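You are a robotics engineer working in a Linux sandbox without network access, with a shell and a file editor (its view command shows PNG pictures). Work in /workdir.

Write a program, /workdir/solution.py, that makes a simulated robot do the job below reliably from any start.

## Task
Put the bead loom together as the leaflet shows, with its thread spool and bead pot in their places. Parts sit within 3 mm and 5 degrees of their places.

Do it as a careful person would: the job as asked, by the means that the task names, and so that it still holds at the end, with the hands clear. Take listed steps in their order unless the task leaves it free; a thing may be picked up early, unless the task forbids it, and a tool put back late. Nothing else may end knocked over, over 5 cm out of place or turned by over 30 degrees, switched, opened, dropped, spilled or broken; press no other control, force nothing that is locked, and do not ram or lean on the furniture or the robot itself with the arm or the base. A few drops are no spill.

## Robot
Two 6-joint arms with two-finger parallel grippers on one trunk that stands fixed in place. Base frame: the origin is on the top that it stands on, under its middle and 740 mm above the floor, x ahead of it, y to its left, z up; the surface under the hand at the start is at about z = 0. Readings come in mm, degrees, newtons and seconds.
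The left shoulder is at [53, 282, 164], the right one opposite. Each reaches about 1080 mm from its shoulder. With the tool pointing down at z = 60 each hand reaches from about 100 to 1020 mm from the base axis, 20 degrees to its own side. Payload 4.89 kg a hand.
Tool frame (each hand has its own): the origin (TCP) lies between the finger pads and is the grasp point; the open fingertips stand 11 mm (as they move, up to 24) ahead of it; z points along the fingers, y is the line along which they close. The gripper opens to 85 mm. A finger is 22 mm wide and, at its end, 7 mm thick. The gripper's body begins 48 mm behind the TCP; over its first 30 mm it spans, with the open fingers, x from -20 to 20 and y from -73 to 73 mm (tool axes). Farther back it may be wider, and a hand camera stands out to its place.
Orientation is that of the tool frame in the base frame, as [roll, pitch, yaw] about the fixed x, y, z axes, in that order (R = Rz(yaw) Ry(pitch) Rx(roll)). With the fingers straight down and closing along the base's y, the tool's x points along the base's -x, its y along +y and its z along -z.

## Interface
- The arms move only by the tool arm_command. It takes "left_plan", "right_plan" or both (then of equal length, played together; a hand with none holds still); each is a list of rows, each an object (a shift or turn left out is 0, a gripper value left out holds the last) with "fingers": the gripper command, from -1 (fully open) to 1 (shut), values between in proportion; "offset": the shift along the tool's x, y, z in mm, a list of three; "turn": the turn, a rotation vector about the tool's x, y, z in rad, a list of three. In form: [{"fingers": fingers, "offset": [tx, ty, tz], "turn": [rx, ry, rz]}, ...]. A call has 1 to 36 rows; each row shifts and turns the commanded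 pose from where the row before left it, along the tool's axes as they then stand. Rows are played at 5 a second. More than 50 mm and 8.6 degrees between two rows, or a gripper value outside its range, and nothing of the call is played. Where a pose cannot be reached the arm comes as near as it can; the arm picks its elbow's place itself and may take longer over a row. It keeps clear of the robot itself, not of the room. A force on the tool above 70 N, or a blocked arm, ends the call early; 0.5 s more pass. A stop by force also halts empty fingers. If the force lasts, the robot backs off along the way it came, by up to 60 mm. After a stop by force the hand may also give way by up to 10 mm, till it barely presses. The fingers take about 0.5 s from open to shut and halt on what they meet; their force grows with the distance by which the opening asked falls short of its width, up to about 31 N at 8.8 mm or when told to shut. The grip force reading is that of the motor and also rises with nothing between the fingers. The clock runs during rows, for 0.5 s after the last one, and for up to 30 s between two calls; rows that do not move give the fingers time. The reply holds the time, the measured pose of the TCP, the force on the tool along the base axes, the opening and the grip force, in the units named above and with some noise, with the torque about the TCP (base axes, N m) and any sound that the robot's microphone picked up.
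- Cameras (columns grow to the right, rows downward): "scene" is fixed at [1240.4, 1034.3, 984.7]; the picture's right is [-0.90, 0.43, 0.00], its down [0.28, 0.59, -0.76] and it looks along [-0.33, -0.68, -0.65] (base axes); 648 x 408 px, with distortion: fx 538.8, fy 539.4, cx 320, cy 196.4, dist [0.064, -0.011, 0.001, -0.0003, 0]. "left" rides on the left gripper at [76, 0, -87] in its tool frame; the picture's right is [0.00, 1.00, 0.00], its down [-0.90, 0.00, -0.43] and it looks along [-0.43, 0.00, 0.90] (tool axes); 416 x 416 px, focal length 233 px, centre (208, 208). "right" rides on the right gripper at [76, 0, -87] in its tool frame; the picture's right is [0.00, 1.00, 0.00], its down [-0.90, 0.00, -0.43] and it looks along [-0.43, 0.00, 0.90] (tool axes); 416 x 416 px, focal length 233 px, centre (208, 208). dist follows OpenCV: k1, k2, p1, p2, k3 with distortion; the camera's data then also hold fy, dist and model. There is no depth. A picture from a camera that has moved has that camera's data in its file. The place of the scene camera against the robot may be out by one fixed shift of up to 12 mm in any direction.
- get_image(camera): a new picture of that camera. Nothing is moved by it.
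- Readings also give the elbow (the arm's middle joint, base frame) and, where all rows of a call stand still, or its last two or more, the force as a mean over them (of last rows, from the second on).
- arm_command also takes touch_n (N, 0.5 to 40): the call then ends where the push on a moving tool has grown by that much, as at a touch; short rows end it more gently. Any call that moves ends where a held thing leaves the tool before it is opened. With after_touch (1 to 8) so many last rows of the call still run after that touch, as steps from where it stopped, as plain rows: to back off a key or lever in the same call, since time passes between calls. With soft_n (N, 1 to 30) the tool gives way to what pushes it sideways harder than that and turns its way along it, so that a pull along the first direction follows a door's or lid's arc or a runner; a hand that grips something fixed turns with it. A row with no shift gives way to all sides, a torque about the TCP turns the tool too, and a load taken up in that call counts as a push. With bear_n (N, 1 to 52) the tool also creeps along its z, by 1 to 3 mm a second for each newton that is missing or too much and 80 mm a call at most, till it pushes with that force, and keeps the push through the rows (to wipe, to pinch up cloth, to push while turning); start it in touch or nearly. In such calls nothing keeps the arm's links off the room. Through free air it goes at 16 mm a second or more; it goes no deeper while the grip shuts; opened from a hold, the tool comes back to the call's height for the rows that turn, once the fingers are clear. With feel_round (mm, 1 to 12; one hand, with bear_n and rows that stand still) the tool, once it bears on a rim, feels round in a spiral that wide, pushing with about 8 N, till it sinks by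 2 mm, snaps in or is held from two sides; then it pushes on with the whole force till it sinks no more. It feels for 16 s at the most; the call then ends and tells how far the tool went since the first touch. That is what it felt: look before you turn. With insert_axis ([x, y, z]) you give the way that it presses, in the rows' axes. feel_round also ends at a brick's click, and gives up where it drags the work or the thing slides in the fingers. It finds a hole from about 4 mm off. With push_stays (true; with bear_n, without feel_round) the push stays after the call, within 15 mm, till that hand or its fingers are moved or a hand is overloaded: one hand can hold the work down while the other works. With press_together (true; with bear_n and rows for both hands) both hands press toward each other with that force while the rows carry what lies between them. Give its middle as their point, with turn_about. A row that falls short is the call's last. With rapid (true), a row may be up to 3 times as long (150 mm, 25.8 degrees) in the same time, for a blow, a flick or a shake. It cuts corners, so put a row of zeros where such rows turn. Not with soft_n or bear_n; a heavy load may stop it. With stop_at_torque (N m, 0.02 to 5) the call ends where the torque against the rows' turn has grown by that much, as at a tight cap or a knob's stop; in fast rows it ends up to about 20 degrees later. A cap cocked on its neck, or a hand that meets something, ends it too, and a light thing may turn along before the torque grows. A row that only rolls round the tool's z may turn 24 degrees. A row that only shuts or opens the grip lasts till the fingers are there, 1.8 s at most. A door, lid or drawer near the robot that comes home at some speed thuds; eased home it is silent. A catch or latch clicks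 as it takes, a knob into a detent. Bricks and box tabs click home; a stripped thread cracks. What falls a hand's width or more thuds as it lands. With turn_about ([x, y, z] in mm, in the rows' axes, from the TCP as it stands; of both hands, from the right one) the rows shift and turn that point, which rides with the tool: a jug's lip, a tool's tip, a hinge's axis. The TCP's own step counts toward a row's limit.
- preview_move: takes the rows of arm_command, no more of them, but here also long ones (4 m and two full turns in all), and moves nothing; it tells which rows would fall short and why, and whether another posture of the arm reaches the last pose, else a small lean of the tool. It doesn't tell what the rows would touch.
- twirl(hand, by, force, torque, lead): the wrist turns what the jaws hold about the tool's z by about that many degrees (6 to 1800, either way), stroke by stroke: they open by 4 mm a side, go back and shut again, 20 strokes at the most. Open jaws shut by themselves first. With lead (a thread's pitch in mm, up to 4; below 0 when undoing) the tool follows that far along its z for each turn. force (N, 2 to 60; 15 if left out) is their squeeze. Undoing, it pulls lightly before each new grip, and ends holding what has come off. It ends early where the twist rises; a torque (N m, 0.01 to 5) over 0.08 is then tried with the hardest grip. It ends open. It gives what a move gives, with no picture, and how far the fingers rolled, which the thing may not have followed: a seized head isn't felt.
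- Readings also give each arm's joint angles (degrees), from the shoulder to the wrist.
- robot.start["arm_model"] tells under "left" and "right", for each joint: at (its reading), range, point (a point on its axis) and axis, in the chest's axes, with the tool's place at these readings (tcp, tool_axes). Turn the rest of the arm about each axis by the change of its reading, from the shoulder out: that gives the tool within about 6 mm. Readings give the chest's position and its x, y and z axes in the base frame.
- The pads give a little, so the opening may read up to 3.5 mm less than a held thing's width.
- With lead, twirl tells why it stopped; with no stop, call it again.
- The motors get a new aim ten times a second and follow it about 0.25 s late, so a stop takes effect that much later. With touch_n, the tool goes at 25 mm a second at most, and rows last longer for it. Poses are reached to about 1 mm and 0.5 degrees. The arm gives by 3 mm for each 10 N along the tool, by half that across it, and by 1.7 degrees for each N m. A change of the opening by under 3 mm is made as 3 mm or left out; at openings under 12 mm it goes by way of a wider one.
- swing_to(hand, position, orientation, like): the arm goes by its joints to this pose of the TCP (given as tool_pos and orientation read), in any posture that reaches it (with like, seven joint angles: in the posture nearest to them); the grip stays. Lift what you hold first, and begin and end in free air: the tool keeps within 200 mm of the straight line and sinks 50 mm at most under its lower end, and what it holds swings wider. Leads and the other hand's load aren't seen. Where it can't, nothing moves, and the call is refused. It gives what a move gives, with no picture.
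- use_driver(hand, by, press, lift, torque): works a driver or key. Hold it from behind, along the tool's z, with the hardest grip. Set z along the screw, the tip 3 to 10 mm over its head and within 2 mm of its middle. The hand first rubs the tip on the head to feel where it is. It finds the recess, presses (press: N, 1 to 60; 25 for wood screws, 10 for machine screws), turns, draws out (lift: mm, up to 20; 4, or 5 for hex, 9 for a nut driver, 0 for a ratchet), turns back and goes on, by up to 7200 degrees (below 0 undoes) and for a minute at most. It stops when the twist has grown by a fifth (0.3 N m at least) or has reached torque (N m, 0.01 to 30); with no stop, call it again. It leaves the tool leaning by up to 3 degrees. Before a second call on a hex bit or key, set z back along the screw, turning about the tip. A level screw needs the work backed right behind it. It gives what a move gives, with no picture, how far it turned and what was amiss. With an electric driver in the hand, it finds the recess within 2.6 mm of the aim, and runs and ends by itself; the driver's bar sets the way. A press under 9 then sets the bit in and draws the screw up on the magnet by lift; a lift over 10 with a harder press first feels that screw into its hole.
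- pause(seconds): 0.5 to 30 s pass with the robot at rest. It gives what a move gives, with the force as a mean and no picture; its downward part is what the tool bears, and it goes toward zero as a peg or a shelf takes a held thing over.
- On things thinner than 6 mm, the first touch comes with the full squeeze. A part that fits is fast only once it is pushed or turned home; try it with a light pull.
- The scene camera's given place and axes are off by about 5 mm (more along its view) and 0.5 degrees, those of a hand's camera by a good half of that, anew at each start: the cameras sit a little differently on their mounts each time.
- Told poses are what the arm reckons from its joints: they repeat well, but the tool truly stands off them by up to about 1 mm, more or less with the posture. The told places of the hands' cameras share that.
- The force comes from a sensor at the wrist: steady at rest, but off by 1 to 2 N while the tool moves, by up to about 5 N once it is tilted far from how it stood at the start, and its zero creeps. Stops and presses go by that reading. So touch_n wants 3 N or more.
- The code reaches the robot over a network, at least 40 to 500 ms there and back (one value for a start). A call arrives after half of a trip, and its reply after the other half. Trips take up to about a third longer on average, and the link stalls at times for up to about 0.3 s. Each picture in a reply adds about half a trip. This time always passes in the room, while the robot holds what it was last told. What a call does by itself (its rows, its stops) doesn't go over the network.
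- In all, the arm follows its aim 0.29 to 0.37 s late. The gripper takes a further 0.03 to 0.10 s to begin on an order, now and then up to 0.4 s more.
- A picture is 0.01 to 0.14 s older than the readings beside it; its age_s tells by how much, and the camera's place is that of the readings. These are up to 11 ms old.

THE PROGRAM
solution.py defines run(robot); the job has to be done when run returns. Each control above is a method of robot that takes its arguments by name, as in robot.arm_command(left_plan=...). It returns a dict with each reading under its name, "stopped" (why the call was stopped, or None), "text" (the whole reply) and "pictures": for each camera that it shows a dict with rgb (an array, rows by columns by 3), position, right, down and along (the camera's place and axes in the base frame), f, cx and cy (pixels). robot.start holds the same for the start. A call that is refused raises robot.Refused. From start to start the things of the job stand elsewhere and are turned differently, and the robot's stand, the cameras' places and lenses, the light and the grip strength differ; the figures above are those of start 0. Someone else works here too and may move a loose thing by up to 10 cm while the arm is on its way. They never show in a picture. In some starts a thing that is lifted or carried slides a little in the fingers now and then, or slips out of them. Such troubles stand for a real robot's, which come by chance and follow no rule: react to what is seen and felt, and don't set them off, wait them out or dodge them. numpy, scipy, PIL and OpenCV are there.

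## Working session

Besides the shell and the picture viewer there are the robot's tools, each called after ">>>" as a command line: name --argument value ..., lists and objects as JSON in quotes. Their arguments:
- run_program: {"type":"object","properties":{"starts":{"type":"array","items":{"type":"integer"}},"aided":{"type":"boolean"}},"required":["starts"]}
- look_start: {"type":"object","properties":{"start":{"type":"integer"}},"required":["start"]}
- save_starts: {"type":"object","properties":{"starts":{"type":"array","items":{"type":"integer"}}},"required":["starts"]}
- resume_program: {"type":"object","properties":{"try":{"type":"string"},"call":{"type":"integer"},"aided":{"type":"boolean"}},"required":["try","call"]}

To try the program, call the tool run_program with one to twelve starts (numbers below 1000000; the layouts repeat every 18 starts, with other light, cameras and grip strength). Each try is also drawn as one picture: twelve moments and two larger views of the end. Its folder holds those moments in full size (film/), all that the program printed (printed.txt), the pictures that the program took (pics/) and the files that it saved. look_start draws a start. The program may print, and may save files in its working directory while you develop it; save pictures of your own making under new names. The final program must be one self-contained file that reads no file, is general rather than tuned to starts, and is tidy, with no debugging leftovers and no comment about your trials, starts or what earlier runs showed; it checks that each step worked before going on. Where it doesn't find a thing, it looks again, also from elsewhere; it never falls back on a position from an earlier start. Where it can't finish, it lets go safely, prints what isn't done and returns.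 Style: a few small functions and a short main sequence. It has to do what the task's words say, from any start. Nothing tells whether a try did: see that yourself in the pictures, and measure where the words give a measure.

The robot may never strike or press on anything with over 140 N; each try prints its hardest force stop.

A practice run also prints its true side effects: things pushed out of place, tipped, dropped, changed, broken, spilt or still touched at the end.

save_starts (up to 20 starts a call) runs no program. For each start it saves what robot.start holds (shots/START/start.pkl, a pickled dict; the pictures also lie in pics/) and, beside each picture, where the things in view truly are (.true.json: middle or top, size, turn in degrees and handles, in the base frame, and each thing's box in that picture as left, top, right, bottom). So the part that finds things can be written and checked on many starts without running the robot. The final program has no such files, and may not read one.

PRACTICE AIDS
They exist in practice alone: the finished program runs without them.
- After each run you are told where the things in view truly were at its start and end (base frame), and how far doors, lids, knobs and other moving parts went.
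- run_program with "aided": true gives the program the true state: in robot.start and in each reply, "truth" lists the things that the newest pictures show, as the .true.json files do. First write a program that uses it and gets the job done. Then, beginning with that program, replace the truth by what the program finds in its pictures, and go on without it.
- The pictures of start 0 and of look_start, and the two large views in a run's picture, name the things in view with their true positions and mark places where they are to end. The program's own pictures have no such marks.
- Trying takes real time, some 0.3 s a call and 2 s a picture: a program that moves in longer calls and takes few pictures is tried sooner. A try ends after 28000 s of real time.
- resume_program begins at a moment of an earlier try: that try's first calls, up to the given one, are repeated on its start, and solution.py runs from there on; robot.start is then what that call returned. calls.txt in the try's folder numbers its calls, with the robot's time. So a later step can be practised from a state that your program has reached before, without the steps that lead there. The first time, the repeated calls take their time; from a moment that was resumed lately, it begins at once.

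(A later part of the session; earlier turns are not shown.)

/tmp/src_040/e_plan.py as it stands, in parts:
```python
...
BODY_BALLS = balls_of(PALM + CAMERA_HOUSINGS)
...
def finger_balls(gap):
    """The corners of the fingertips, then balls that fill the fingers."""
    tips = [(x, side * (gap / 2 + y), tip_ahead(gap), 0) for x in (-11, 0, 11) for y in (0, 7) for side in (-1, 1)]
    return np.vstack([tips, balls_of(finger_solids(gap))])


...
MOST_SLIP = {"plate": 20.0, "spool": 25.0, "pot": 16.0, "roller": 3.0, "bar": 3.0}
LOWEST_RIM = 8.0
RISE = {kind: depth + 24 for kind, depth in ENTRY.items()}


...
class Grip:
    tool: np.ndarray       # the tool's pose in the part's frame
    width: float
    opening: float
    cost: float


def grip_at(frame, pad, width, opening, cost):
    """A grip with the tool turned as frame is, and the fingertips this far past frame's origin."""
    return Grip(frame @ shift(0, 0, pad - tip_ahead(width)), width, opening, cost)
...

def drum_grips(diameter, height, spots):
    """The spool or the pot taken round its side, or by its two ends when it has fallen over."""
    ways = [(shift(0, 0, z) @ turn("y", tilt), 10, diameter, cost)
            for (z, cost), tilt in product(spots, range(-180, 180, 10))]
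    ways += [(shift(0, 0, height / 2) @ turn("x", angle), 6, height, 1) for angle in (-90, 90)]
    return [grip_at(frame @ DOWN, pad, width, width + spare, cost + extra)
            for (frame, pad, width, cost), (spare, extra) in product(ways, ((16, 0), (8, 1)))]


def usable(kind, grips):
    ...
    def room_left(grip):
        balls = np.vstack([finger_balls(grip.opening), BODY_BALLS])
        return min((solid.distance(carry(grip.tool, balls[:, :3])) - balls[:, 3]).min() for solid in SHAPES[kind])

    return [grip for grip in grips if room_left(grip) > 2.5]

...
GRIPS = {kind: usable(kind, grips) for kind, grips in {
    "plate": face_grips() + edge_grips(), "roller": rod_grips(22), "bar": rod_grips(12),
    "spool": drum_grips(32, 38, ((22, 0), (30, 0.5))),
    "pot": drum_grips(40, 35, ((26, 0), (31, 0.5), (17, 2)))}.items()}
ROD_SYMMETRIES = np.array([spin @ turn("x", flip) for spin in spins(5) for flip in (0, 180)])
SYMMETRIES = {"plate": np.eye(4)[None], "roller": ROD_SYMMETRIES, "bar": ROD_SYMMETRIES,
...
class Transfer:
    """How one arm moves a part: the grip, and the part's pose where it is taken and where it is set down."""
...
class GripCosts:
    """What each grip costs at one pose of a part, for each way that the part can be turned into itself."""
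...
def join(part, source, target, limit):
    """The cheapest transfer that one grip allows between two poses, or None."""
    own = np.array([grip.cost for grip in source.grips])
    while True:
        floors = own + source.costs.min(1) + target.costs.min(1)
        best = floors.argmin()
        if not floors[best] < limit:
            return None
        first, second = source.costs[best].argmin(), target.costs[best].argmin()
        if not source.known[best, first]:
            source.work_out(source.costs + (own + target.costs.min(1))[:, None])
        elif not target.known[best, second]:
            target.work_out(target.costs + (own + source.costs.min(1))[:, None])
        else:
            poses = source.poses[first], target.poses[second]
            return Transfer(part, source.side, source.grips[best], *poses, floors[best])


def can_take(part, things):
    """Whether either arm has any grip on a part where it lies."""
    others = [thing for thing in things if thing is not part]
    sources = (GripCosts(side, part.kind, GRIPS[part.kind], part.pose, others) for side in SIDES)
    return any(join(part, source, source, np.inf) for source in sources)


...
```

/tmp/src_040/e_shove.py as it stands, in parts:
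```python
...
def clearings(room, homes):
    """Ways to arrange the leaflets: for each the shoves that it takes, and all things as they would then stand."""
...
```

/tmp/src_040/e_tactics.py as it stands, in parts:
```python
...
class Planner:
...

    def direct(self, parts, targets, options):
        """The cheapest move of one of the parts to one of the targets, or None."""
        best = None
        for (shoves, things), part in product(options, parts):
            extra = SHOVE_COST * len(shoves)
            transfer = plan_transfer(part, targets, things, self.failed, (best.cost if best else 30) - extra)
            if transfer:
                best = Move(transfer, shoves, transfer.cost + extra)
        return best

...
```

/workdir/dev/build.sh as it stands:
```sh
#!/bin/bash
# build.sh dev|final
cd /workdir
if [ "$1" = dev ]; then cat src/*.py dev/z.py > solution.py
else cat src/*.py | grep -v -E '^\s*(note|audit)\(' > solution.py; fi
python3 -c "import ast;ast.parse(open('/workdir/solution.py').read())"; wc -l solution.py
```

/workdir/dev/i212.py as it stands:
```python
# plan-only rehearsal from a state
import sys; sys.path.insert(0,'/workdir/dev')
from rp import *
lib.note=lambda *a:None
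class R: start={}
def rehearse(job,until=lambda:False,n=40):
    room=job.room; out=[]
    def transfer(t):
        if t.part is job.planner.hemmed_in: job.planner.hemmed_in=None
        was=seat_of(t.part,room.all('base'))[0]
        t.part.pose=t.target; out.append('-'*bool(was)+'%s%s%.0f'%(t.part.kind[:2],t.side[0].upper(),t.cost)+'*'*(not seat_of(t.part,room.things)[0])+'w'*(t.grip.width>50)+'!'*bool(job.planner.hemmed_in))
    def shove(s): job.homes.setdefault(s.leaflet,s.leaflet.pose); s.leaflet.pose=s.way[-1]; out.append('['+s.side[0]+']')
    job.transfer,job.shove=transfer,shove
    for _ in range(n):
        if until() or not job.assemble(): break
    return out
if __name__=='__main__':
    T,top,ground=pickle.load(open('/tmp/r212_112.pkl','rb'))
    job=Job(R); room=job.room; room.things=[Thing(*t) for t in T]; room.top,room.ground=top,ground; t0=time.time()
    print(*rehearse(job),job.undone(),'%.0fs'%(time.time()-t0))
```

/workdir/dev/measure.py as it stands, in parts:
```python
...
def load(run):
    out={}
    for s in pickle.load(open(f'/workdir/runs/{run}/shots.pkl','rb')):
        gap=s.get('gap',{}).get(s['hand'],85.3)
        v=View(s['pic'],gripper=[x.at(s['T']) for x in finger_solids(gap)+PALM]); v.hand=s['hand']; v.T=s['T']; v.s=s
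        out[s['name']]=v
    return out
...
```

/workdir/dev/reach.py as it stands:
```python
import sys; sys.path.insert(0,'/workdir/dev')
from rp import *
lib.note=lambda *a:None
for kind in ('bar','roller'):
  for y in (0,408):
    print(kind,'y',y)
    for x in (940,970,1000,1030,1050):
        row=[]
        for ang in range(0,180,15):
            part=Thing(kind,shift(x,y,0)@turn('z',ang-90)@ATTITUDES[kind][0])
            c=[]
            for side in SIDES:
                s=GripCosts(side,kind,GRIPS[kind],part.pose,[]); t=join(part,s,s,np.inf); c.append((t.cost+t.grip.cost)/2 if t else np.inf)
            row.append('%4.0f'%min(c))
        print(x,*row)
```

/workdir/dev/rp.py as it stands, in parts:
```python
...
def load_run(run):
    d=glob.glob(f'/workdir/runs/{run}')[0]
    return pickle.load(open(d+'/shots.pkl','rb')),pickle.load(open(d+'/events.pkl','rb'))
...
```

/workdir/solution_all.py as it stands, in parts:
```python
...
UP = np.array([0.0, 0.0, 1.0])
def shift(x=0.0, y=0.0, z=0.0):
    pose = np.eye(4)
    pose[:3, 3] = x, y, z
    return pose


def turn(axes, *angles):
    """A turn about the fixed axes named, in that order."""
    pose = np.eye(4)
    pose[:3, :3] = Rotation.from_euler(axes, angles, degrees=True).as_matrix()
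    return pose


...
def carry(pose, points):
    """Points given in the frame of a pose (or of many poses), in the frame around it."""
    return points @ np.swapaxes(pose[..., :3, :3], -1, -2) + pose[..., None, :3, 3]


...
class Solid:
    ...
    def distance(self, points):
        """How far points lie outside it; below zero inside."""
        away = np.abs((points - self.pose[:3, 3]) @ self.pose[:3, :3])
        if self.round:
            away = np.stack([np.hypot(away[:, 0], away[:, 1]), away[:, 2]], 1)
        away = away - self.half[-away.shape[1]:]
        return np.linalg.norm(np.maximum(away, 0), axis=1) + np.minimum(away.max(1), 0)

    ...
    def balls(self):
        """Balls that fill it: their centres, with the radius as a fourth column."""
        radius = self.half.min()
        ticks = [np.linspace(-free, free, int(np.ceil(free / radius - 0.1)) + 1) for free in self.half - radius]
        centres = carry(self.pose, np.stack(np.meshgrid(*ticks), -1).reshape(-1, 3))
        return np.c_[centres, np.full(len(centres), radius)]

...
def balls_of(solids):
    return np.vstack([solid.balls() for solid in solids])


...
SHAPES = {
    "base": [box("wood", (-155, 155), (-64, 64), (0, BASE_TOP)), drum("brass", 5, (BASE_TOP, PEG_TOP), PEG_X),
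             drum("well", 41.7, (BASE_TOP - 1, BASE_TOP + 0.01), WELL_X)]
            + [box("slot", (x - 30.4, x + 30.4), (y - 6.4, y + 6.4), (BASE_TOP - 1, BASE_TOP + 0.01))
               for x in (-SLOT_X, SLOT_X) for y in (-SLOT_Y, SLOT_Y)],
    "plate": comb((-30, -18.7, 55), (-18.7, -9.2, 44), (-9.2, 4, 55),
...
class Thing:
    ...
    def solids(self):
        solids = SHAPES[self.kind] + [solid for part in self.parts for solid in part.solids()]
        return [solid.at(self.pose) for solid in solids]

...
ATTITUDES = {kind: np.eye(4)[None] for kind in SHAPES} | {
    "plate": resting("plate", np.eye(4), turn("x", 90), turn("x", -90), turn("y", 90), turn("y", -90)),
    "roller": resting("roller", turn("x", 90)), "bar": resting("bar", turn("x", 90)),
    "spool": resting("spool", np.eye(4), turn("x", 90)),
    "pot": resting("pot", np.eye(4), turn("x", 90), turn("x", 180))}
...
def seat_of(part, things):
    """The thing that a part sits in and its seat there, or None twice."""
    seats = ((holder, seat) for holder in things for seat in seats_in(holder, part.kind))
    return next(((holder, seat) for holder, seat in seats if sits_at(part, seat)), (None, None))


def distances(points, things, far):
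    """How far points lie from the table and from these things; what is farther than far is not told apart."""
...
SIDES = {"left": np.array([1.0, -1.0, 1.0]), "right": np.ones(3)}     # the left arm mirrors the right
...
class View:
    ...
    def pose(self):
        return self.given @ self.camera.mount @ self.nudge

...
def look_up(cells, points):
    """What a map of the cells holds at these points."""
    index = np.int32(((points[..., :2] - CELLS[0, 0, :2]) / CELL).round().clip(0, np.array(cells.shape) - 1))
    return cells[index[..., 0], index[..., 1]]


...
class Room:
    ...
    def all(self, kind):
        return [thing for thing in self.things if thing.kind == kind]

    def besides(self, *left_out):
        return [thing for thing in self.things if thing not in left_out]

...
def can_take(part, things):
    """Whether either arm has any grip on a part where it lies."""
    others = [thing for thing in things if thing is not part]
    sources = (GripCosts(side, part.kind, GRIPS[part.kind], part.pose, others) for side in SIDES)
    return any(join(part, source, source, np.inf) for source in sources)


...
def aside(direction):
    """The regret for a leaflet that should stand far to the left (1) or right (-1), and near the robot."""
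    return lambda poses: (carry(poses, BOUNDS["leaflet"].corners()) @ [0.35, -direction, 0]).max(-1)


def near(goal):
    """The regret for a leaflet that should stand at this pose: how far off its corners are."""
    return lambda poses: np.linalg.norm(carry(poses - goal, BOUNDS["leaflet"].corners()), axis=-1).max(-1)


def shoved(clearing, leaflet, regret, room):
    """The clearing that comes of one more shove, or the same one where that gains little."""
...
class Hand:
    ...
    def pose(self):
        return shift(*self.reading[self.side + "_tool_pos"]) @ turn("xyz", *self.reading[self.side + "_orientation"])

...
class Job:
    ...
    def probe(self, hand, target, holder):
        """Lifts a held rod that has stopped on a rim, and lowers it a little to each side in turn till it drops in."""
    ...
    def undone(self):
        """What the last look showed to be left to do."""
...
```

```bash
cd /workdir; export OMP_NUM_THREADS=1; python3 - <<'E'
p='src/e_plan.py'; s=open(p).read()
s=s.replace('''    opening: float
    cost: float


def grip_at''','''    opening: float
    cost: float
    twist: np.ndarray = field(default_factory=shift)      # how the shutting fingers turn the part


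def grip_at''')
s=s.replace('''def drum_grips(diameter, height, spots):''','''def twisting(grips):
    """For a rod that lies crosswise at the end of the reach: grips at its middle that come down on it slantwise."""
    middle = [grip for grip in grips if abs(grip.tool[:3, 0] @ grip.tool[:3, 3]) < 1 and grip.opening > grip.width + 10]
    return [replace(grip, opening=grip.opening + abs(angle) / 3, cost=grip.cost + 6 + abs(angle) / 8, twist=turn("x", angle))
            for grip, angle in product(middle, (-35, -20, 20, 35))]


def drum_grips(diameter, height, spots):''')
open(p,'w').write(s)
E
grep -n "GRIPS\|Grip(" src/*.py; sed -n '/^def rod_grips/,/^def twisting/p' src/e_plan.py; cat dev/lib.py | head
```

```text
src/e_plan.py:99:    return Grip(frame @ shift(0, 0, pad - tip_ahead(width)), width, opening, cost)
src/e_plan.py:163:GRIPS = {kind: usable(kind, grips) for kind, grips in {
src/e_plan.py:245:    sources = (GripCosts(side, part.kind, GRIPS[part.kind], part.pose, others) for side in SIDES)
src/e_plan.py:270:        source = GripCosts(side, part.kind, GRIPS[part.kind], part.pose, others, failed)
src/e_plan.py:272:            target = GripCosts(side, part.kind, GRIPS[part.kind], pose, others, failed)
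src/e_shove.py:5:PINCHES = [Grip(shift(0, 55, 265) @ turn("x", -29.8) @ shift(0, 0, -28) @ turn("z", angle) @ DOWN, 3, 45, 0)
def rod_grips(diameter):
    grips = []
    for roll, along, depth in product(range(-40, 41, 10), (0, -14, 14, -27, 27), (3, 4, 5, 7, 10)):
        slant = np.radians(abs(roll))
        frame = shift(0, 0, along) @ turn("y", 90 + roll)
        pad = (depth - 11 * np.sin(slant)) / np.cos(slant)
        cost = 16 / depth ** 1.3 + abs(along / 16) ** 3 + 4 * slant ** 2
        grips += [grip_at(frame, pad, diameter, diameter + spare, cost + extra) for spare, extra in ((14, 0), (7, 1))]
    return grips


def twisting(grips):
import glob,pickle,os
_src=''.join(open(f).read() for f in sorted(glob.glob('/workdir/src/*.py')))
def note(*a): print(*a)
def audit(*a): pass
exec(compile(_src,'/workdir/solution_all.py','exec'))
open('/workdir/solution_all.py','w').write(_src)
def overlay(view,things,others=(),scale=3,crop=True,reach=3):
    im=cv2.resize(np.clip(view.rgb*(160/view.camera.grey),0,255).astype('u1')[:,:,::-1],None,fx=scale,fy=scale,interpolation=cv2.INTER_CUBIC)
    allp=[]
    for t in things:
```

```bash
cd /workdir; export OMP_NUM_THREADS=1; python3 - <<'E'
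p='src/e_plan.py'; s=open(p).read()
a=s.index("def twisting(grips):"); b=s.index("def drum_grips")
s=s[:a]+s[b:]
s=s.replace('''def rod_grips(diameter):
    grips = []
''','''def twisting(grip, angle):
    """The grip for a rod that lies turned away from it by this angle: opened wider, and a last resort."""
    slant = np.radians(abs(angle))
    opening = round((grip.width + 22 * np.sin(slant)) / np.cos(slant)) + 10
    return replace(grip, opening=opening, cost=grip.cost + 6 + 7 * slant, twist=turn("x", angle))


def rod_grips(diameter):
    grips = []
''')
s=s.replace('''for spare, extra in ((14, 0), (7, 1))]
    return grips


def drum''','''for spare, extra in ((14, 0), (7, 1))]
        grips += [twisting(grips[-2], angle) for angle in (-35, -20, 20, 35) if along == 0]
    return grips


def drum''')
s=s.replace('''        balls = np.vstack([finger_balls(grip.opening), BODY_BALLS])
        return min((solid.distance(carry(grip.tool, balls[:, :3])) - balls[:, 3]).min() for solid in SHAPES[kind])
''','''        balls = np.vstack([finger_balls(grip.opening), BODY_BALLS])
        points = carry(grip.twist @ grip.tool, balls[:, :3])
        return min((solid.distance(points) - balls[:, 3]).min() for solid in SHAPES[kind])
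''')
s=s.replace('''ROD_SYMMETRIES =''','''APPROACHES = {kind: [replace(grip, tool=grip.twist @ grip.tool) for grip in grips] for kind, grips in GRIPS.items()}
ROD_SYMMETRIES =''',1)
s=s.replace('''            poses = source.poses[first], target.poses[second]
            return Transfer(part, source.side, source.grips[best], *poses, floors[best])''','''            grip = target.grips[best]
            poses = source.poses[first] @ grip.twist, target.poses[second]
            return Transfer(part, source.side, grip, *poses, floors[best])''')
s=s.replace("GripCosts(side, part.kind, GRIPS[part.kind], part.pose, others) for","GripCosts(side, part.kind, APPROACHES[part.kind], part.pose, others) for")
s=s.replace("source = GripCosts(side, part.kind, GRIPS[part.kind], part.pose","source = GripCosts(side, part.kind, APPROACHES[part.kind], part.pose")
open(p,'w').write(s)
E
diff /tmp/src_040/e_plan.py src/e_plan.py; sed -i 's/GripCosts(side,kind,GRIPS/GripCosts(side,kind,APPROACHES/' dev/reach.py; echo "print({k:(len(g),sum(not np.allclose(x.twist,np.eye(4)) for x in g)) for k,g in GRIPS.items()})" >> dev/reach.py; python3 dev/reach.py; dev/build.sh dev; sed -n 228,236p runs/041_start245/calls.txt | tr '\n' ';'
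```

```text
93a94
>     twist: np.ndarray = field(default_factory=shift)      # how the shutting fingers turn the part
121a123,129
> def twisting(grip, angle):
>     """The grip for a rod that lies turned away from it by this angle: opened wider, and a last resort."""
>     slant = np.radians(abs(angle))
>     opening = round((grip.width + 22 * np.sin(slant)) / np.cos(slant)) + 10
>     return replace(grip, opening=opening, cost=grip.cost + 6 + 7 * slant, twist=turn("x", angle))
> 
> 
129a138
>         grips += [twisting(grips[-2], angle) for angle in (-35, -20, 20, 35) if along == 0]
146c155,156
<         return min((solid.distance(carry(grip.tool, balls[:, :3])) - balls[:, 3]).min() for solid in SHAPES[kind])
---
>         points = carry(grip.twist @ grip.tool, balls[:, :3])
>         return min((solid.distance(points) - balls[:, 3]).min() for solid in SHAPES[kind])
158a169
> APPROACHES = {kind: [replace(grip, tool=grip.twist @ grip.tool) for grip in grips] for kind, grips in GRIPS.items()}
230,231c241,243
<             poses = source.poses[first], target.poses[second]
<             return Transfer(part, source.side, source.grips[best], *poses, floors[best])
---
>             grip = target.grips[best]
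>             poses = source.poses[first] @ grip.twist, target.poses[second]
>             return Transfer(part, source.side, grip, *poses, floors[best])
237c249
<     sources = (GripCosts(side, part.kind, GRIPS[part.kind], part.pose, others) for side in SIDES)
---
>     sources = (GripCosts(side, part.kind, APPROACHES[part.kind], part.pose, others) for side in SIDES)
262c274
<         source = GripCosts(side, part.kind, GRIPS[part.kind], part.pose, others, failed)
---
>         source = GripCosts(side, part.kind, APPROACHES[part.kind], part.pose, others, failed)
bar y 0
940    5    5    5    5    5    7    8    7    5    5    5    5
970    7    6    6    6    7    8   16    8    7    6    6    6
1000    7    7    7    7    8   11   17   11    8    7    7    7
1030    9    8    8    9   11   18   21   18   11    9    8    8
1050   11    9    9   11   21   21  inf   21   21   11    9    9
bar y 408
940    4    4    4    4    4    4    4    4    4    4    4    4
970    4    4    4    4    4    5    6    5    4    4    4    4
1000    5    5    5    5    5    7   14    7    5    5    5    5
1030    5    5    5    6    8   15   16   14    7    6    5    5
1050    5    6    6    7    9   16   17   16    9    7    6    6
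roller y 0
940    2    2    2    2    3    3    4    3    3    2    2    2
970    4    3    3    4    4    5    7    5    4    4    3    3
1000    5    4    4    4    5    7   10    7    5    4    4    4
1030    6    6    5    6    7   10   18   10    7    6    5    6
1050    8    6    6    7   10   17  inf   17   10    7    6    6
roller y 408
940    1    1    1    1    1    1    1    1    1    1    1    1
970    2    2    2    2    2    2    2    2    2    2    2    2
1000    2    2    2    2    2    3    3    3    2    2    2    2
1030    2    2    2    3    4    5    5    4    4    3    2    2
1050    3    3    3    4    5    7    7    6    5    4    3    3
{'plate': (1976, 0), 'roller': (610, 160), 'bar': (630, 180), 'spool': (148, 0), 'pot': (220, 0)}
1961 solution.py
228 682.5 s arm_command;229 685.1 s arm_command;230 686.7 s arm_command;231 690.1 s arm_command;232 699.9 s arm_command;233 703.4 s arm_command;234 703.8 s get_image;235 705.5 s arm_command;236 709.1 s arm_command;
```

>>> resume_program --try "041_start245" --call 313 --aided true

```text
start 245: the program ran to its end; ended at 1254 s after 120 calls; force stops 0; side effects: jc leaflet was pushed out of place; picture: runs/042_start245/film.png
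truly, at the start (base frame, mm): loom base middle [821.0, -89.0, 26.0], turned 97.0 degrees; notched side plate middle [961.0, -477.0, 46.0], turned 26.0 degrees; notched side plate middle [942.0, -436.0, 46.0], turned 26.0 degrees; notched side plate middle [922.0, -394.0, 46.0], turned 26.0 degrees; notched side plate middle [902.0, -353.0, 46.0], turned 26.0 degrees; wooden roller middle [739.0, 220.0, 11.0], turned -120.0 degrees; steel warp bar middle [934.0, 353.0, 6.0], turned -117.0 degrees; wooden roller middle [989.0, 37.0, 11.0], turned -82.0 degrees; steel warp bar middle [858.0, 210.0, 12.0], turned 49.0 degrees; purple thread spool middle [996.0, -215.0, 19.0], turned -109.0 degrees; orange bead pot middle [804.0, 127.0, 18.0], turned -81.0 degrees; leaflet middle [554.0, 135.0, 133.0], turned -90.0 degrees; green gemstone middle [308.0, 224.0, 12.0], turned -90.0 degrees; jump ring wire spool middle [400.0, -820.0, 75.0], turned 180.0 degrees; green gemstone middle [250.0, 227.0, 12.0], turned -90.0 degrees; large stone tray middle [250.0, 172.0, 6.0], turned -90.0 degrees
truly, at the end (base frame, mm): loom base middle [819.0, -89.0, 26.0], turned 97.0 degrees; notched side plate middle [791.0, -205.0, 49.0], turned -83.0 degrees; notched side plate middle [874.0, -195.0, 49.0], turned -83.0 degrees; notched side plate middle [764.0, 18.0, 49.0], turned 97.0 degrees; notched side plate middle [847.0, 27.0, 49.0], turned 97.0 degrees; wooden roller middle [805.0, 37.0, 56.0], turned -83.0 degrees; steel warp bar middle [999.0, 408.0, 6.0], turned -6.0 degrees; wooden roller middle [835.0, -214.0, 56.0], turned -83.0 degrees; steel warp bar middle [830.0, -183.0, 83.0], turned 97.0 degrees; purple thread spool middle [823.0, -125.0, 39.0], turned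 -107.0 degrees; orange bead pot middle [814.0, -53.0, 30.0], turned -61.0 degrees; leaflet middle [404.0, -573.0, 133.0], turned -5.0 degrees; leaflet middle [438.0, 445.0, 133.0], turned -157.0 degrees
Not done: 1 x bar not in place
```

```bash
cd /workdir; python3 dev/lg.py 042_start245 v | cut -c1-400; grep -A14 "before grip" runs/042_start245/log.txt | grep -v "shot\| fit " | cut -c1-130 | head -16
```

```text
===== 042_start245 
494 [survey ]
501 PLAN bar None True +shove-1
539 [survey ]
548 PLAN bar None True +shove-1
581 [survey ]
591 PLAN bar None True +shove-1
628 [survey ] <632 END>
```

```bash
cd /workdir; export OMP_NUM_THREADS=1; grep "AUDIT survey" runs/042_start245/log.txt | head -1 | cut -c1-420; cat > dev/i245.py <<'E'
import sys; sys.path.insert(0,'/workdir/dev')
from i212 import *
S,E=load_run('042_start245'); e=E[0]
job=Job(R); room=job.room; room.things=[Thing(*t) for t in e['things']]; room.top,room.ground=e['top'],e['ground']
bar=max(room.all('bar'),key=lambda t:t.pose[0,3]); print(bar.pose[:3,3],bar.pose[:3,2])
print([(t.kind,t.pose[:2,3],round(np.degrees(np.arctan2(t.pose[1,0],t.pose[0,0])))) for t in room.all('leaflet')])
opts=clearings(room,job.homes)
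for shoves,things in opts:
    print([(s.side,s.way[-1][:2,3]) for s in shoves],can_take(bar,things))
print('no leaflets',can_take(bar,[t for t in room.things if t.kind!='leaflet']))
E
python3 dev/i245.py; sed -n 1,112p src/e_shove.py
```

```text
 494 AUDIT survey base:0.6,0.7,0.0/0.0 leaflet:0.7,-0.1,0.0/0.4 leaflet:2.0,1.3,0.0/-0.0 rest:0.8,1.4,0.0/0.4 stand:0.1,-0.5,-0.5/0.2 plate:0.5,0.7,-0.0/-0.2 plate:0.2,0.3,-0.0/-0.2 plate:0.1,-0.3,-0.0/-0.2 plate:-0.2,0.3,-0.0/-0.2 spool:0.4,0.7,0.0/0.0 pot:0.8,0.2,-0.5/0.0 roller:-0.9,0.4,-0.0/-0.2 roller:-0.9,-0.4,-0.0/-0.2 bar:0.5,-0.3,-0.5/-0.2 bar:1.0,1.1,0.0/-0.3
[1000.   409.1    6. ] [0.1 1.  0. ]
[('leaflet', array([ 404.8, -572.5]), -5), ('leaflet', array([427.2, 452.7]), -160)]
[] False
[('right', array([574.8, 207.5]))] False
no leaflets True


# ---------------------------------------------------------------- sliding the leaflets out of the arms' way

PINCHES = [Grip(shift(0, 55, 265) @ turn("x", -29.8) @ shift(0, 0, -28) @ turn("z", angle) @ DOWN, 3, 45, 0)
           for angle in (0, 180)]
PINCH_BACK_OFF = 85.0
SKIM = 12.0       # a leaflet is carried so low that it stays upright if it slips
SHOVE_COST = 2.5


@dataclass
class Shove:
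    """How one arm slides a leaflet: the grip, and the leaflet's poses along the way."""
    leaflet: Thing
    side: str
    grip: Grip
    way: np.ndarray
    cost: float


def leaflet_poses(leaflet, things, room):
    """A grid of places and turns that has the leaflet's own pose in it.

    Gives the poses with room for it, how crowded each is, and the pairs of them that are neighbours.
    """
    clearance = ndimage.distance_transform_edt(room.ground | (ground_clearance([leaflet]) < CELL)) * CELL - CELL
    clearance = np.minimum(clearance, ground_clearance([thing for thing in things if thing is not leaflet]))
    for mirror in SIDES.values():
        clearance = np.minimum(clearance, np.linalg.norm((CELLS - SHOULDER * mirror)[..., :2], axis=-1) - 125)
    nearness = np.where(clearance < CELL, 1e4, np.exp(-clearance / 5)) * (ground_clearance([leaflet]) > CELL)
    x, y = leaflet.pose[:2, 3] % 10
    places = np.stack(np.meshgrid(np.arange(390 + x, 660, 10), np.arange(-800 + y, 800, 10), [0], indexing="ij"), -1)
    turns = np.array([moved(leaflet.pose, -leaflet.pose[:3, 3]) @ spin for spin in spins(5)])
    patch = (CELLS[:99, :99] - CELLS[49, 49]).reshape(-1, 3)
    footprints = [np.float64(BOUNDS["leaflet"].at(pose).distance(patch) < 0).reshape(99, 99) for pose in turns]
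    crowded = np.concatenate([look_up(cv2.filter2D(nearness, -1, each), places) for each in footprints], -1)
    roomy = (crowded < 1e4) & (look_up(ndimage.distance_transform_edt(room.top), places) * CELL > 55)
    roomy[[0, -1]] = False
    i, j, k = np.nonzero(roomy)
    poses, index = turns[k], np.full(roomy.shape, -1)
    poses[:, :3, 3], index[roomy] = places[i, j, 0], np.arange(len(k))
    pairs = np.vstack([np.c_[index[roomy], np.roll(index, step, (0, 1, 2))[roomy]]
                       for step in product((-1, 0, 1), repeat=3) if step > (0, 0, 0)])
    return poses, np.sqrt(np.abs(crowded[roomy])), pairs[pairs[:, 1] >= 0]


def clear_of_shoulder(poses, side, tools):
    """Whether a leaflet at these poses clears the upper arm's housing, which swings forward as the hand goes out."""
    housings = arm_at(side, joints_for(side, tools, 12))[1][..., :1, :]
    return SHAPES["leaflet"][0].distance(carry(inverse(poses), housings)[:, 0]) > 87


def plan_shove(leaflet, regret, things, room):
    """The way to slide a leaflet to the pose that is least regretted among those that it can get to, or None."""
    poses, crowded, pairs = leaflet_poses(leaflet, things, room)
    lengths = np.linalg.norm((poses[pairs[:, 0]] - poses[pairs[:, 1]]) @ np.diag([140, 0, 0, 1]), axis=(1, 2))
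    regrets, shoves = regret(poses) + 6 * crowded, []
    clear = np.all([clear_of_shoulder(poses, side, hover(side, *PARKED)) for side in SIDES], 0)
    for side, grip in product(SIDES, PINCHES):
        tools = poses @ grip.tool
        reached = np.isfinite(joints_for(side, np.stack([tools, tools @ shift(0, 0, -PINCH_BACK_OFF)]), -3)).all((0, 2))
        reached &= clear & clear_of_shoulder(poses, side, tools)
        effort = (1 + 6 * crowded) * np.linalg.norm(poses[:, :3, 3] - SHOULDER * SIDES[side], axis=1) / 500
        kept = reached[pairs].all(1)
        graph = sparse.csr_matrix(((lengths * effort[pairs].mean(1))[kept], pairs[kept].T), (len(poses),) * 2)
        starts = np.flatnonzero(reached & (near(leaflet.pose)(poses) < 25))
        if len(starts):
            efforts, previous, _ = dijkstra(graph, False, starts, True, min_only=True)
            way = [np.argmin(regrets + 0.02 * efforts)]
            cost = regrets[way[0]] + 0.02 * efforts[way[0]]
            while previous[way[0]] >= 0:
                way.insert(0, previous[way[0]])
            shoves.append(Shove(leaflet, side, grip, rounded(np.vstack([[leaflet.pose], poses[way]])), cost))
    return min(shoves, key=lambda shove: shove.cost, default=None)


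def rounded(way):
    """The same way with its corners smoothed."""
    track = np.c_[way[:, :2, 3], np.unwrap(np.arctan2(way[:, 1, 0], way[:, 0, 0]))]
    x, y, yaw = ndimage.gaussian_filter1d(np.pad(track, ((3, 3), (0, 0)), "edge"), 1.0, 0, mode="nearest").T
    return step_pose(np.c_[x, y, np.zeros((len(x), 3)), yaw])


def aside(direction):
    """The regret for a leaflet that should stand far to the left (1) or right (-1), and near the robot."""
    return lambda poses: (carry(poses, BOUNDS["leaflet"].corners()) @ [0.35, -direction, 0]).max(-1)


def near(goal):
    """The regret for a leaflet that should stand at this pose: how far off its corners are."""
    return lambda poses: np.linalg.norm(carry(poses - goal, BOUNDS["leaflet"].corners()), axis=-1).max(-1)


def shoved(clearing, leaflet, regret, room):
    """The clearing that comes of one more shove, or the same one where that gains little."""
    shoves, things = clearing
    shove = plan_shove(leaflet, regret, things, room)
    if not shove or regret(shove.way[-1]) > regret(leaflet.pose) - 35:
        return clearing
    return shoves + [shove], [Thing("leaflet", shove.way[-1]) if thing is leaflet else thing for thing in things]


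def clearings(room, homes):
    """Ways to arrange the leaflets: for each the shoves that it takes, and all things as they would then stand."""
    found = [([], room.things)]
    if room.ground is not None:
        right, left = sorted(room.all("leaflet"), key=lambda leaflet: leaflet.pose[1, 3])
        found += [shoved(found[0], left, aside(1), room), shoved(found[0], right, aside(-1), room)]
        found += [shoved(found[1], right, aside(direction), room) for direction in (-1, 1)]
        found += [shoved(found[0], leaflet, near(home), room) for leaflet, home in homes.items()]
    return list({id(clearing): clearing for clearing in found}.values())
```

```bash
cd /workdir; export OMP_NUM_THREADS=1
cat dev/mc0.py; head -c 1500 dev/mc1.py; cat >> dev/i245.py <<'E'
right,left=sorted(room.all('leaflet'),key=lambda l:l.pose[1,3])
for name,reg in (('home',near(shift(554,135,0)@turn('z',90))),('home',near(shift(554,135,0)@turn('z',-90))),('right',aside(-1))):
    t0=time.time(); sh,things=shoved(opts[0],left,reg,room); print(name,[(s.side,s.way[-1][:2,3]) for s in sh],can_take(bar,things),'%.1fs'%(time.time()-t0))
E
python3 dev/i245.py | tail -3
```

```text
# record the state before each transfer in a plan-only rehearsal of each layout
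import sys; sys.path.insert(0,'/workdir/dev')
from rp import *
lib.note=lambda *a:None
runs={}
for d in sorted(glob.glob('/workdir/runs/0[12][0-9]_*'))[::-1]:
    if d.split('/')[-1][:3]>='012' and os.path.exists(d+'/events.pkl'): runs.setdefault(int(d.split('start')[1])%18,d)
class R: start={}
os.makedirs('/workdir/dev/mc',exist_ok=True)
for lay,d in sorted(runs.items()):
    if not eval(sys.argv[1]): continue
    E=pickle.load(open(d+'/events.pkl','rb')); e=[e for e in E if e['tag']=='survey' and len(e['things'])==15][0]
    job=Job(R); room=job.room; room.things=[Thing(*t) for t in e['things']]; room.top,room.ground=e['top'],e['ground']; out=[]; t0=time.time(); states=[]
    def transfer(t):
        if t.part is job.planner.hemmed_in: job.planner.hemmed_in=None
        states.append(dict(things=[(x.kind,x.pose) for x in room.things],i=room.things.index(t.part),source=t.source,target=t.target,side=t.side,grip=(t.grip.tool,t.grip.width,t.grip.opening),homes={room.things.index(l):h for l,h in job.homes.items()}))
        t.part.pose=t.target; out.append('%s%s%.0f'%(t.part.kind[:2],t.side[0].upper(),t.cost)+'*'*(not seat_of(t.part,room.things)[0])+'w'*(t.grip.width>50))
    def shove(s): job.homes.setdefault(s.leaflet,s.leaflet.pose); s.leaflet.pose=s.way[-1]; out.append('['+s.side[0]+']')
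    job.transfer,job.shove=transfer,shove
    for _ in range(30):
        if not job.assemble(): break
    for _ in range(10):
        if not job.tidy(): break
    if len(sys.argv)>2: pickle.dump((states,room.top,room.ground),open(f'/workdir/dev/mc/s{lay}.pkl','wb'))
    print(lay,' '.join(out),job.undone() or '','%.0fs'%(time.time()-t0),flush=True)
# sample falls: a part comes to rest near the line from its source to its target
import sys; sys.path.insert(0,'/workdir/dev')
from rp import *
def heights(things,centre,r=80):
    g=np.stack(np.meshgrid(np.arange(-r,r+1.),np.arange(-r,r+1.),indexing='ij'),-1).reshape(-1,2)+centre
    eye=np.r_[centre,1e6]; solids=[s for t in things if t.kind!='leaflet' for s in t.solids()]
    P=np.c_[g,np.zeros(len(g))]; run=cast(solids,eye,P)[0]; H=np.where(np.isfinite(run),np.linalg.norm(P-eye,axis=1)-run,0)
    return ndimage.maximum_filter(H.reshape(2*r+1,-1),2)
def dense(kind):
    P=[s.edges(np.array([1e3,700,300]),3)[0] for s in SHAPES[kind]]+[corners_of(SHAPES[kind]),speckles(SHAPES[kind])[0]]
    for s in SHAPES[kind]:
        if s.round: P+=[carry(s.pose,(DRUM_CORNERS*[1,1,f])*s.half) for f in np.linspace(0,1,8)]
        else: P+=[carry(s.pose,np.stack(np.meshgrid(*[np.linspace(-h,h,int(h/1.5)+2) for h in s.half]),-1).reshape(-1,3))]
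    return np.vstack(P)-BOUNDS[kind].pose[:3,3]
DENSE={k:dense(k) for k in PLACES}
def fall(kind,xy,things,rng):
    H=heights(things,xy); P=DENSE[kind]
    att={'plate':[1,2,1,2,1,2,1,2,3,4],'spool':[0,1,1],'pot':[0,1,1,2]}.get(kind,[0])
    R=(turn('z',rng.uniform(0,360))@ATTITUDES[kind][rng.choice(att)])[:3,:3]
    def z(R):
        Q=P@R.T; ij=np.int32(Q[:,:2].round()+80).clip(0,160); return (H[ij[:,0],ij[:,1]]-Q[:,2]).max()
    best=z(R)
    for sc in np.r_[np.full(400,.04),np.full(200,.01)]:
        R2=Rotation.from_rotvec(np.r_[rng.normal(size=home [('left', array([557.2, 132.7]))] True 1.2s
home [('left', array([557.2, 132.7]))] True 1.3s
right [('right', array([ 607.2, -377.3]))] True 1.2s
```

```bash
cd /workdir; export OMP_NUM_THREADS=1; ls dev/mc/ | tr '\n' ' '; cat > dev/mc7.py <<'E'
# someone moves the part that is about to be taken by up to 10 cm
import sys; sys.path.insert(0,'/workdir/dev')
from i212 import *
rng=np.random.default_rng(int(sys.argv[2])); n=bad=tw=0
for lay in range(18):
    if not eval(sys.argv[1]): continue
    states,top,ground=pickle.load(open(f'/workdir/dev/mc/s{lay}.pkl','rb'))
    for k,st in enumerate(states):
        kind=st['things'][st['i']][0]
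        if kind=='plate': continue
        for rep in range(2 if kind=='bar' else 1):
            job=Job(R); room=job.room; room.things=[Thing(*t) for t in st['things']]; room.top,room.ground=top,ground
            job.homes={room.things[i]:h for i,h in st['homes'].items()}; part=room.things[st['i']]; others=room.besides(part); p0=part.middle
            for _ in range(200):
                a=rng.uniform(0,6.3); xy=p0[:2]+rng.uniform(40,100)*np.array([np.cos(a),np.sin(a)])
                pose=shift(*xy,0)@turn('z',rng.uniform(0,360))@ATTITUDES[kind][0]; B=balls_of(Thing(kind,pose).solids())
                if look_up(top,B[:,:3]).all() and (distances(B[:,:3]+1e3*UP*0,others,50)-B[:,3]>-7).all() and min(s.distance(B[:,:3]).min() for o in others for s in o.solids())>B[:,3].max()+10: break
            else: continue
            part.pose=pose; t0=time.time(); seen=[]
            out=rehearse(job,until=lambda:seat_of(part,room.all('base'))[0] is not None,n=12)
            ok=seat_of(part,room.all('base'))[0] is not None; n+=1; bad+=not ok
            if not ok or any(re.search(r'[LR](1[5-9]|2\d)',o) for o in out if (re:=__import__('re'))): print(lay,k,kind,xy.round(),pose[:2,2].round(1),*out,'OK' if ok else 'FAIL','%.0fs'%(time.time()-t0),flush=True)
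print('n',n,'bad',bad)
E
sed -i 's/^import sys; sys.path.insert(0,.\/workdir\/dev.)$/import sys,re; sys.path.insert(0,"\/workdir\/dev")/; s/ if (re:=__import__(.re.))//' dev/mc7.py
(timeout 2400 python3 dev/mc7.py 'lay%2==0' 1 > /tmp/mc7a.txt 2>&1 &) ; timeout 560 sh -c "python3 dev/mc7.py 'lay%2==1' 2 > /tmp/mc7b.txt 2>&1 & wait" ; cat /tmp/mc7a.txt /tmp/mc7b.txt
```

```text
cases.pkl cases2.pkl cases3.pkl s0.pkl s1.pkl s10.pkl s11.pkl s12.pkl s13.pkl s14.pkl s15.pkl s16.pkl s17.pkl s2.pkl s3.pkl s4.pkl s5.pkl s6.pkl s7.pkl s8.pkl s9.pkl 0 7 roller [1031.  118.] [0.2 1. ] roL18 OK 5s
2 7 roller [1005.   -3.] [0.4 0.9] [r] roR15 OK 11s
10 7 roller [1029.  150.] [-0.1 -1. ] roL19 OK 7s
n 73 bad 0
7 9 bar [756. 393.] [-0.8  0.6] baL19 OK 6s
7 9 bar [762. 380.] [-0.9  0.4] baL19 OK 6s
n 72 bad 0
```

>>> resume_program --try "041_start245" --call 427 --aided true

```text
start 245: the program ran to its end; ended at 1482 s after 82 calls; force stops 0; side effects: none; picture: runs/043_start245/film.png
truly, at the start (base frame, mm): loom base middle [821.0, -89.0, 26.0], turned 97.0 degrees; notched side plate middle [961.0, -477.0, 46.0], turned 26.0 degrees; notched side plate middle [942.0, -436.0, 46.0], turned 26.0 degrees; notched side plate middle [922.0, -394.0, 46.0], turned 26.0 degrees; notched side plate middle [902.0, -353.0, 46.0], turned 26.0 degrees; wooden roller middle [739.0, 220.0, 11.0], turned -120.0 degrees; steel warp bar middle [934.0, 353.0, 6.0], turned -117.0 degrees; wooden roller middle [989.0, 37.0, 11.0], turned -82.0 degrees; steel warp bar middle [858.0, 210.0, 12.0], turned 49.0 degrees; purple thread spool middle [996.0, -215.0, 19.0], turned -109.0 degrees; orange bead pot middle [804.0, 127.0, 18.0], turned -81.0 degrees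; leaflet middle [554.0, 135.0, 133.0], turned -90.0 degrees; green gemstone middle [308.0, 224.0, 12.0], turned -90.0 degrees; jump ring wire spool middle [400.0, -820.0, 75.0], turned 180.0 degrees; green gemstone middle [250.0, 227.0, 12.0], turned -90.0 degrees; large stone tray middle [250.0, 172.0, 6.0], turned -90.0 degrees
truly, at the end (base frame, mm): loom base middle [819.0, -89.0, 26.0], turned 97.0 degrees; notched side plate middle [791.0, -205.0, 49.0], turned -83.0 degrees; notched side plate middle [874.0, -195.0, 49.0], turned -83.0 degrees; notched side plate middle [764.0, 18.0, 49.0], turned 97.0 degrees; notched side plate middle [847.0, 28.0, 49.0], turned 97.0 degrees; wooden roller middle [804.0, 37.0, 56.0], turned -83.0 degrees; steel warp bar middle [808.0, 6.0, 83.0], turned -83.0 degrees; wooden roller middle [835.0, -214.0, 56.0], turned -83.0 degrees; steel warp bar middle [830.0, -183.0, 83.0], turned 97.0 degrees; purple thread spool middle [823.0, -125.0, 39.0], turned -107.0 degrees; orange bead pot middle [814.0, -53.0, 30.0], turned -61.0 degrees
The loom is put together.
```

```bash
cd /workdir; python3 dev/lg.py 043_start245 v | cut -c1-400; grep -A14 "before grip" runs/043_start245/log.txt | grep -v "shot\| fit " | cut -c1-130 | head -12
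```

```text
===== 043_start245 
170 [survey ]
173 PLAN bar ('bar', 'left', (14.5 +shove0 [grip bar:-0.1,0.5,0.0/0.1] [aiming bar:-0.2,1.2,-0.9/-0.5 base:1.5,1.7,-0.0/-0.3] [aiming bar:0.4,0.4,-0.4/-0.1 base:1.8,1.5,0.0/-0.4] h0.3 [released bar:1.9,1.8,-0.5/-0.4]
234 [survey ] <237 END>
 184 AUDIT before grip bar:-0.1,0.5,0.0/0.1
 184 left 1375.8 2 {} [991.  399.9  70.9] 40.0 [0.9, -0.2, 0.0] 
 185 left 1379.2 12 {'touch_n': 4} [996.9 406.1  26.6] 40.0 [0.9, -0.5, -0.2] 
 186 left 1380.8 2 {} [997.  405.9  26.7] 12.0 [0.8, -0.8, -0.1] 
 187 left 1383.8 10 {} [996.6 405.4  64.7] 12.0 [0.2, -0.5, -0.4] 
 188 left 1385.8 5 {} [985.8 404.8 118.8] 12.0 [0.8, -0.6, -1.4] 
 190 left 1390.4 18 {} [789.1  11.3 191.3] 12.0 [0.3, 0.0, -0.6] 
 191 left 1392.4 5 {} [804.    4.5 141.8] 12.0 [0.6, -0.2, -0.5] 
 191 left 1393.8 2 {'touch_n': 4} [805.1   4.6 141. ] 12.0 [0.2, -0.7, -0.2] 
```

```bash
cd /workdir; export OMP_NUM_THREADS=1; sed -i "s/+'w'\*(t.grip.width>50))/+'w'*(t.grip.width>50)+'T'*(not np.allclose(t.grip.twist,np.eye(4))))/" dev/mc0.py; (python3 dev/mc0.py 'lay<9' > /tmp/m0a.txt 2>&1 &); python3 dev/mc0.py 'lay>=9' > /tmp/m0b.txt 2>&1; sleep 20; cat /tmp/m0a.txt /tmp/m0b.txt | cut -c1-150
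```

```text
0 plR0 plR0 plR1 [r] plR4w spR2 poR2 roR2 [l] roL11T baL4 baL9 [l] [r]  53s
1 plR0 plR0 plR2 [r] plR1 spR0 poL2 [l] roL1 roL9 baL4 baL5 [l] [r]  39s
2 plR0 [r] plR2 plR4w [l] plR5w spR0 poL0 roL1 roL9 baL4 baL6 [l] [r]  46s
3 plR0 plR0 plR1 [r] plR2 spR0 poR1 roL3 roR6 baL4 [l] baL5 [l] [r]  52s
4 plR0 plR3 plR3w [l] [l] plR5w spR1 poR0 roL2 [l] roL3 baL4 baL5 [r] [l]  59s
5 plR0 plR1 plR3w [l] [l] plR5w spL0 poL0 [l] roL1 roL5 baL4 baL8 [l]  52s
6 plR0 plR0 plR0 [r] plR2 spR0 poR2 roR7 [l] roL17T baL4 [l] baL8 [r]  51s
7 plR0 plR0 plR0 plR4 spR0 poR0 [l] roL1 roL7 baL5 baL7 [l]  48s
8 plR0 plR0 [l] [l] plR3 plR5 spR1 poL2 roL1 [r] roL6 baL4 baL6 [r] [l]  62s
9 plR0 plR1 plR2 [r] plR6w spR0 poR2 roL2 [l] roL5 baL4 baL4 [l] [r]  49s
10 plR0 plR0 plR8 [l] [l] plR3 spR1 poR0 roL4 [r] roL3 baL3 [l] baL8 [r]  62s
11 plR0 plR0 plR1 plR2 [r] spR1 poR0 roL3 [l] roL6 [l] baL4 [l] baL13T [l] [r]  75s
12 plR0 plR0 plR3 [r] plR4 spR0 poL2 roL1 [l] roL3 baL4 baL4 [l] [r]  42s
13 plR0 plR0 plR1 plR4 spR2 [l] poL1 roL1 roL15T baL4 baL6 [l]  40s
14 plL1* plL15*w plL0 plL5*w [l] plR9w plR0* plL2 spR1 poL0 roL1 roL5 baL4 baL5 [l]  58s
15 plR0 plR0 plR2 plR4 spR0 [l] poL0 roL4 roL15 baL5 [l] baL6  52s
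16 plR0 plR1 plR1 [l] [l] plR1 spR1 [r] poL1 roL1 roL2 baL4 baL4 [r] [l]  44s
17 plR1 [r] plR4w plR5w [l] plL6w spR1 poR1 roL2 roR2 baL4 baL9 [l] [r]  59s
```

```bash
cd /workdir; export OMP_NUM_THREADS=1; python3 - <<'E'
p='src/e_plan.py'; s=open(p).read()
s=s.replace("cost=grip.cost + 6 + 7 * slant, twist","cost=grip.cost + LAST_RESORT + 7 * slant, twist")
s=s.replace("LOWEST_RIM = 8.0\n","LOWEST_RIM = 8.0\nLAST_RESORT = 30.0      # a transfer that costs this much is made only when nothing else helps\n")
s=s.replace('''    """The grip for a rod that lies turned away from it by this angle: opened wider, and a last resort."""''','''    """The same grip opened wider, to come down on a rod slantwise where the arm can't reach straight across it."""''')
open(p,'w').write(s)
p='src/e_tactics.py'; s=open(p).read()
s=s.replace("def direct(self, parts, targets, options):","def direct(self, parts, targets, options, limit=LAST_RESORT):")
s=s.replace("(best.cost if best else 30) - extra","(best.cost if best else limit) - extra")
s=s.rstrip('\n')+"\n        yield self.direct(parts, seats, options, 2 * LAST_RESORT)\n"
open(p,'w').write(s)
E
tail -8 src/e_tactics.py; sed -i "s/\[LR\](1\[5-9\]|2\\\\d)/[LR][3-6]\\\\d/" dev/mc7.py; grep -c 'LR\]\[3-6' dev/mc7.py
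cat > dev/i245.py <<'E'
import sys; sys.path.insert(0,'/workdir/dev')
from i212 import *
S,E=load_run('043_start245'); e=E[0]
for x,y,a in ((1000,409,0),(1000,-250,5),(1025,100,-15),(1025,400,10)):
    job=Job(R); room=job.room; room.things=[Thing(*t) for t in e['things']]; room.top,room.ground=e['top'],e['ground']
    bar=max(room.all('bar'),key=lambda t:t.pose[0,3]); bar.pose=shift(x,y,0)@turn('z',a)@ATTITUDES['bar'][0]; t0=time.time()
    print(x,y,a,*rehearse(job),job.undone(),'%.0fs'%(time.time()-t0),flush=True)
E
(python3 dev/mc0.py 'lay in (0,6,11,13,15)' > /tmp/m0a.txt 2>&1 &); python3 dev/i245.py; sleep 150; cat /tmp/m0a.txt
```

```text
            yield self.direct(group, seats, options)
            for stops in (1, 2):
                yield cheapest(move for part in group for move in islice(self.detours(part, seats, options, stops), 5))
            for part in group:
                if not any(self.ways_out(part, options)):
                    self.hemmed_in = part
                    yield self.rescue(part, options)
        yield self.direct(parts, seats, options, 2 * LAST_RESORT)
1
1000 409 0 baL39 [] 121s
Still running in the background as job /tmp/bash_jobs.1000/622258caf1c0 (pid 24441).
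```

```bash
cd /workdir; export OMP_NUM_THREADS=1; kill -- -$(cat /tmp/bash_jobs.1000/622258caf1c0/pid) 2>/dev/null; cat /tmp/m0a.txt; python3 - <<'E'
p='src/e_plan.py'; s=open(p).read()
s=s.replace('''    """Whether either arm has any grip on a part where it lies."""
    others = [thing for thing in things if thing is not part]
    sources = (GripCosts(side, part.kind, APPROACHES[part.kind], part.pose, others) for side in SIDES)
''','''    """Whether either arm has an ordinary grip on a part where it lies."""
    others = [thing for thing in things if thing is not part]
    grips = [grip for grip in GRIPS[part.kind] if grip.cost < LAST_RESORT]
    sources = (GripCosts(side, part.kind, grips, part.pose, others) for side in SIDES)
''')
open(p,'w').write(s)
E
timeout 500 python3 dev/i245.py
```

```text
0 plR0 plR0 plR1 [r] plR4w spR2 poR2 roR2 [l] roL12 baL4 baL9 [l] [r]  58s
6 plR0 plR0 plR0 [r] plR2 spR0 poR2 roR7 [l] roL17 baL4 [l] baL8 [r]  58s
11 plR0 plR0 plR1 plR2 [r] spR1 poR0 roL3 [l] roL6 [l] baL4 [l] baR18 [l] [r]  90s
13 plR0 plR0 plR1 plR4 spR2 [l] poL1 roL1 roL16 baL4 baL6 [l]  50s
15 plR0 plR0 plR2 plR4 spR0 [l] poL0 roL4 roL15 baL5 [l] baL6  58s
1000 409 0 baL39 [] 6s
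1000 -250 5 [r] baR40 ['1 x leaflet not in place'] 13s
1025 100 -15 ['1 x bar not in place'] 6s
1025 400 10 baL41 [] 7s
```

```bash
cd /workdir; dev/build.sh final; grep -n "note\|audit\|truth" solution.py; awk 'length>120' solution.py; cp solution.py /tmp/final_044.py; rm -rf /tmp/src_044; cp -r src /tmp/src_044; diff /tmp/final_040.py solution.py
```

```text
1903 solution.py
1092a1093
> LAST_RESORT = 30.0      # a transfer that costs this much is made only when nothing else helps
1101a1103
>     twist: np.ndarray = field(default_factory=shift)      # how the shutting fingers turn the part
1129a1132,1138
> def twisting(grip, angle):
>     """The same grip opened wider, to come down on a rod slantwise where the arm can't reach straight across it."""
>     slant = np.radians(abs(angle))
>     opening = round((grip.width + 22 * np.sin(slant)) / np.cos(slant)) + 10
>     return replace(grip, opening=opening, cost=grip.cost + LAST_RESORT + 7 * slant, twist=turn("x", angle))
> 
> 
1137a1147
>         grips += [twisting(grips[-2], angle) for angle in (-35, -20, 20, 35) if along == 0]
1154c1164,1165
<         return min((solid.distance(carry(grip.tool, balls[:, :3])) - balls[:, 3]).min() for solid in SHAPES[kind])
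---
>         points = carry(grip.twist @ grip.tool, balls[:, :3])
>         return min((solid.distance(points) - balls[:, 3]).min() for solid in SHAPES[kind])
1166a1178
> APPROACHES = {kind: [replace(grip, tool=grip.twist @ grip.tool) for grip in grips] for kind, grips in GRIPS.items()}
1238,1239c1250,1252
<             poses = source.poses[first], target.poses[second]
<             return Transfer(part, source.side, source.grips[best], *poses, floors[best])
---
>             grip = target.grips[best]
>             poses = source.poses[first] @ grip.twist, target.poses[second]
>             return Transfer(part, source.side, grip, *poses, floors[best])
1243c1256
<     """Whether either arm has any grip on a part where it lies."""
---
>     """Whether either arm has an ordinary grip on a part where it lies."""
1245c1258,1259
<     sources = (GripCosts(side, part.kind, GRIPS[part.kind], part.pose, others) for side in SIDES)
---
>     grips = [grip for grip in GRIPS[part.kind] if grip.cost < LAST_RESORT]
>     sources = (GripCosts(side, part.kind, grips, part.pose, others) for side in SIDES)
1270c1284
<         source = GripCosts(side, part.kind, GRIPS[part.kind], part.pose, others, failed)
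---
>         source = GripCosts(side, part.kind, APPROACHES[part.kind], part.pose, others, failed)
1445c1459
<     def direct(self, parts, targets, options):
---
>     def direct(self, parts, targets, options, limit=LAST_RESORT):
1450c1464
<             transfer = plan_transfer(part, targets, things, self.failed, (best.cost if best else 30) - extra)
---
>             transfer = plan_transfer(part, targets, things, self.failed, (best.cost if best else limit) - extra)
1503a1518
>         yield self.direct(parts, seats, options, 2 * LAST_RESORT)
```

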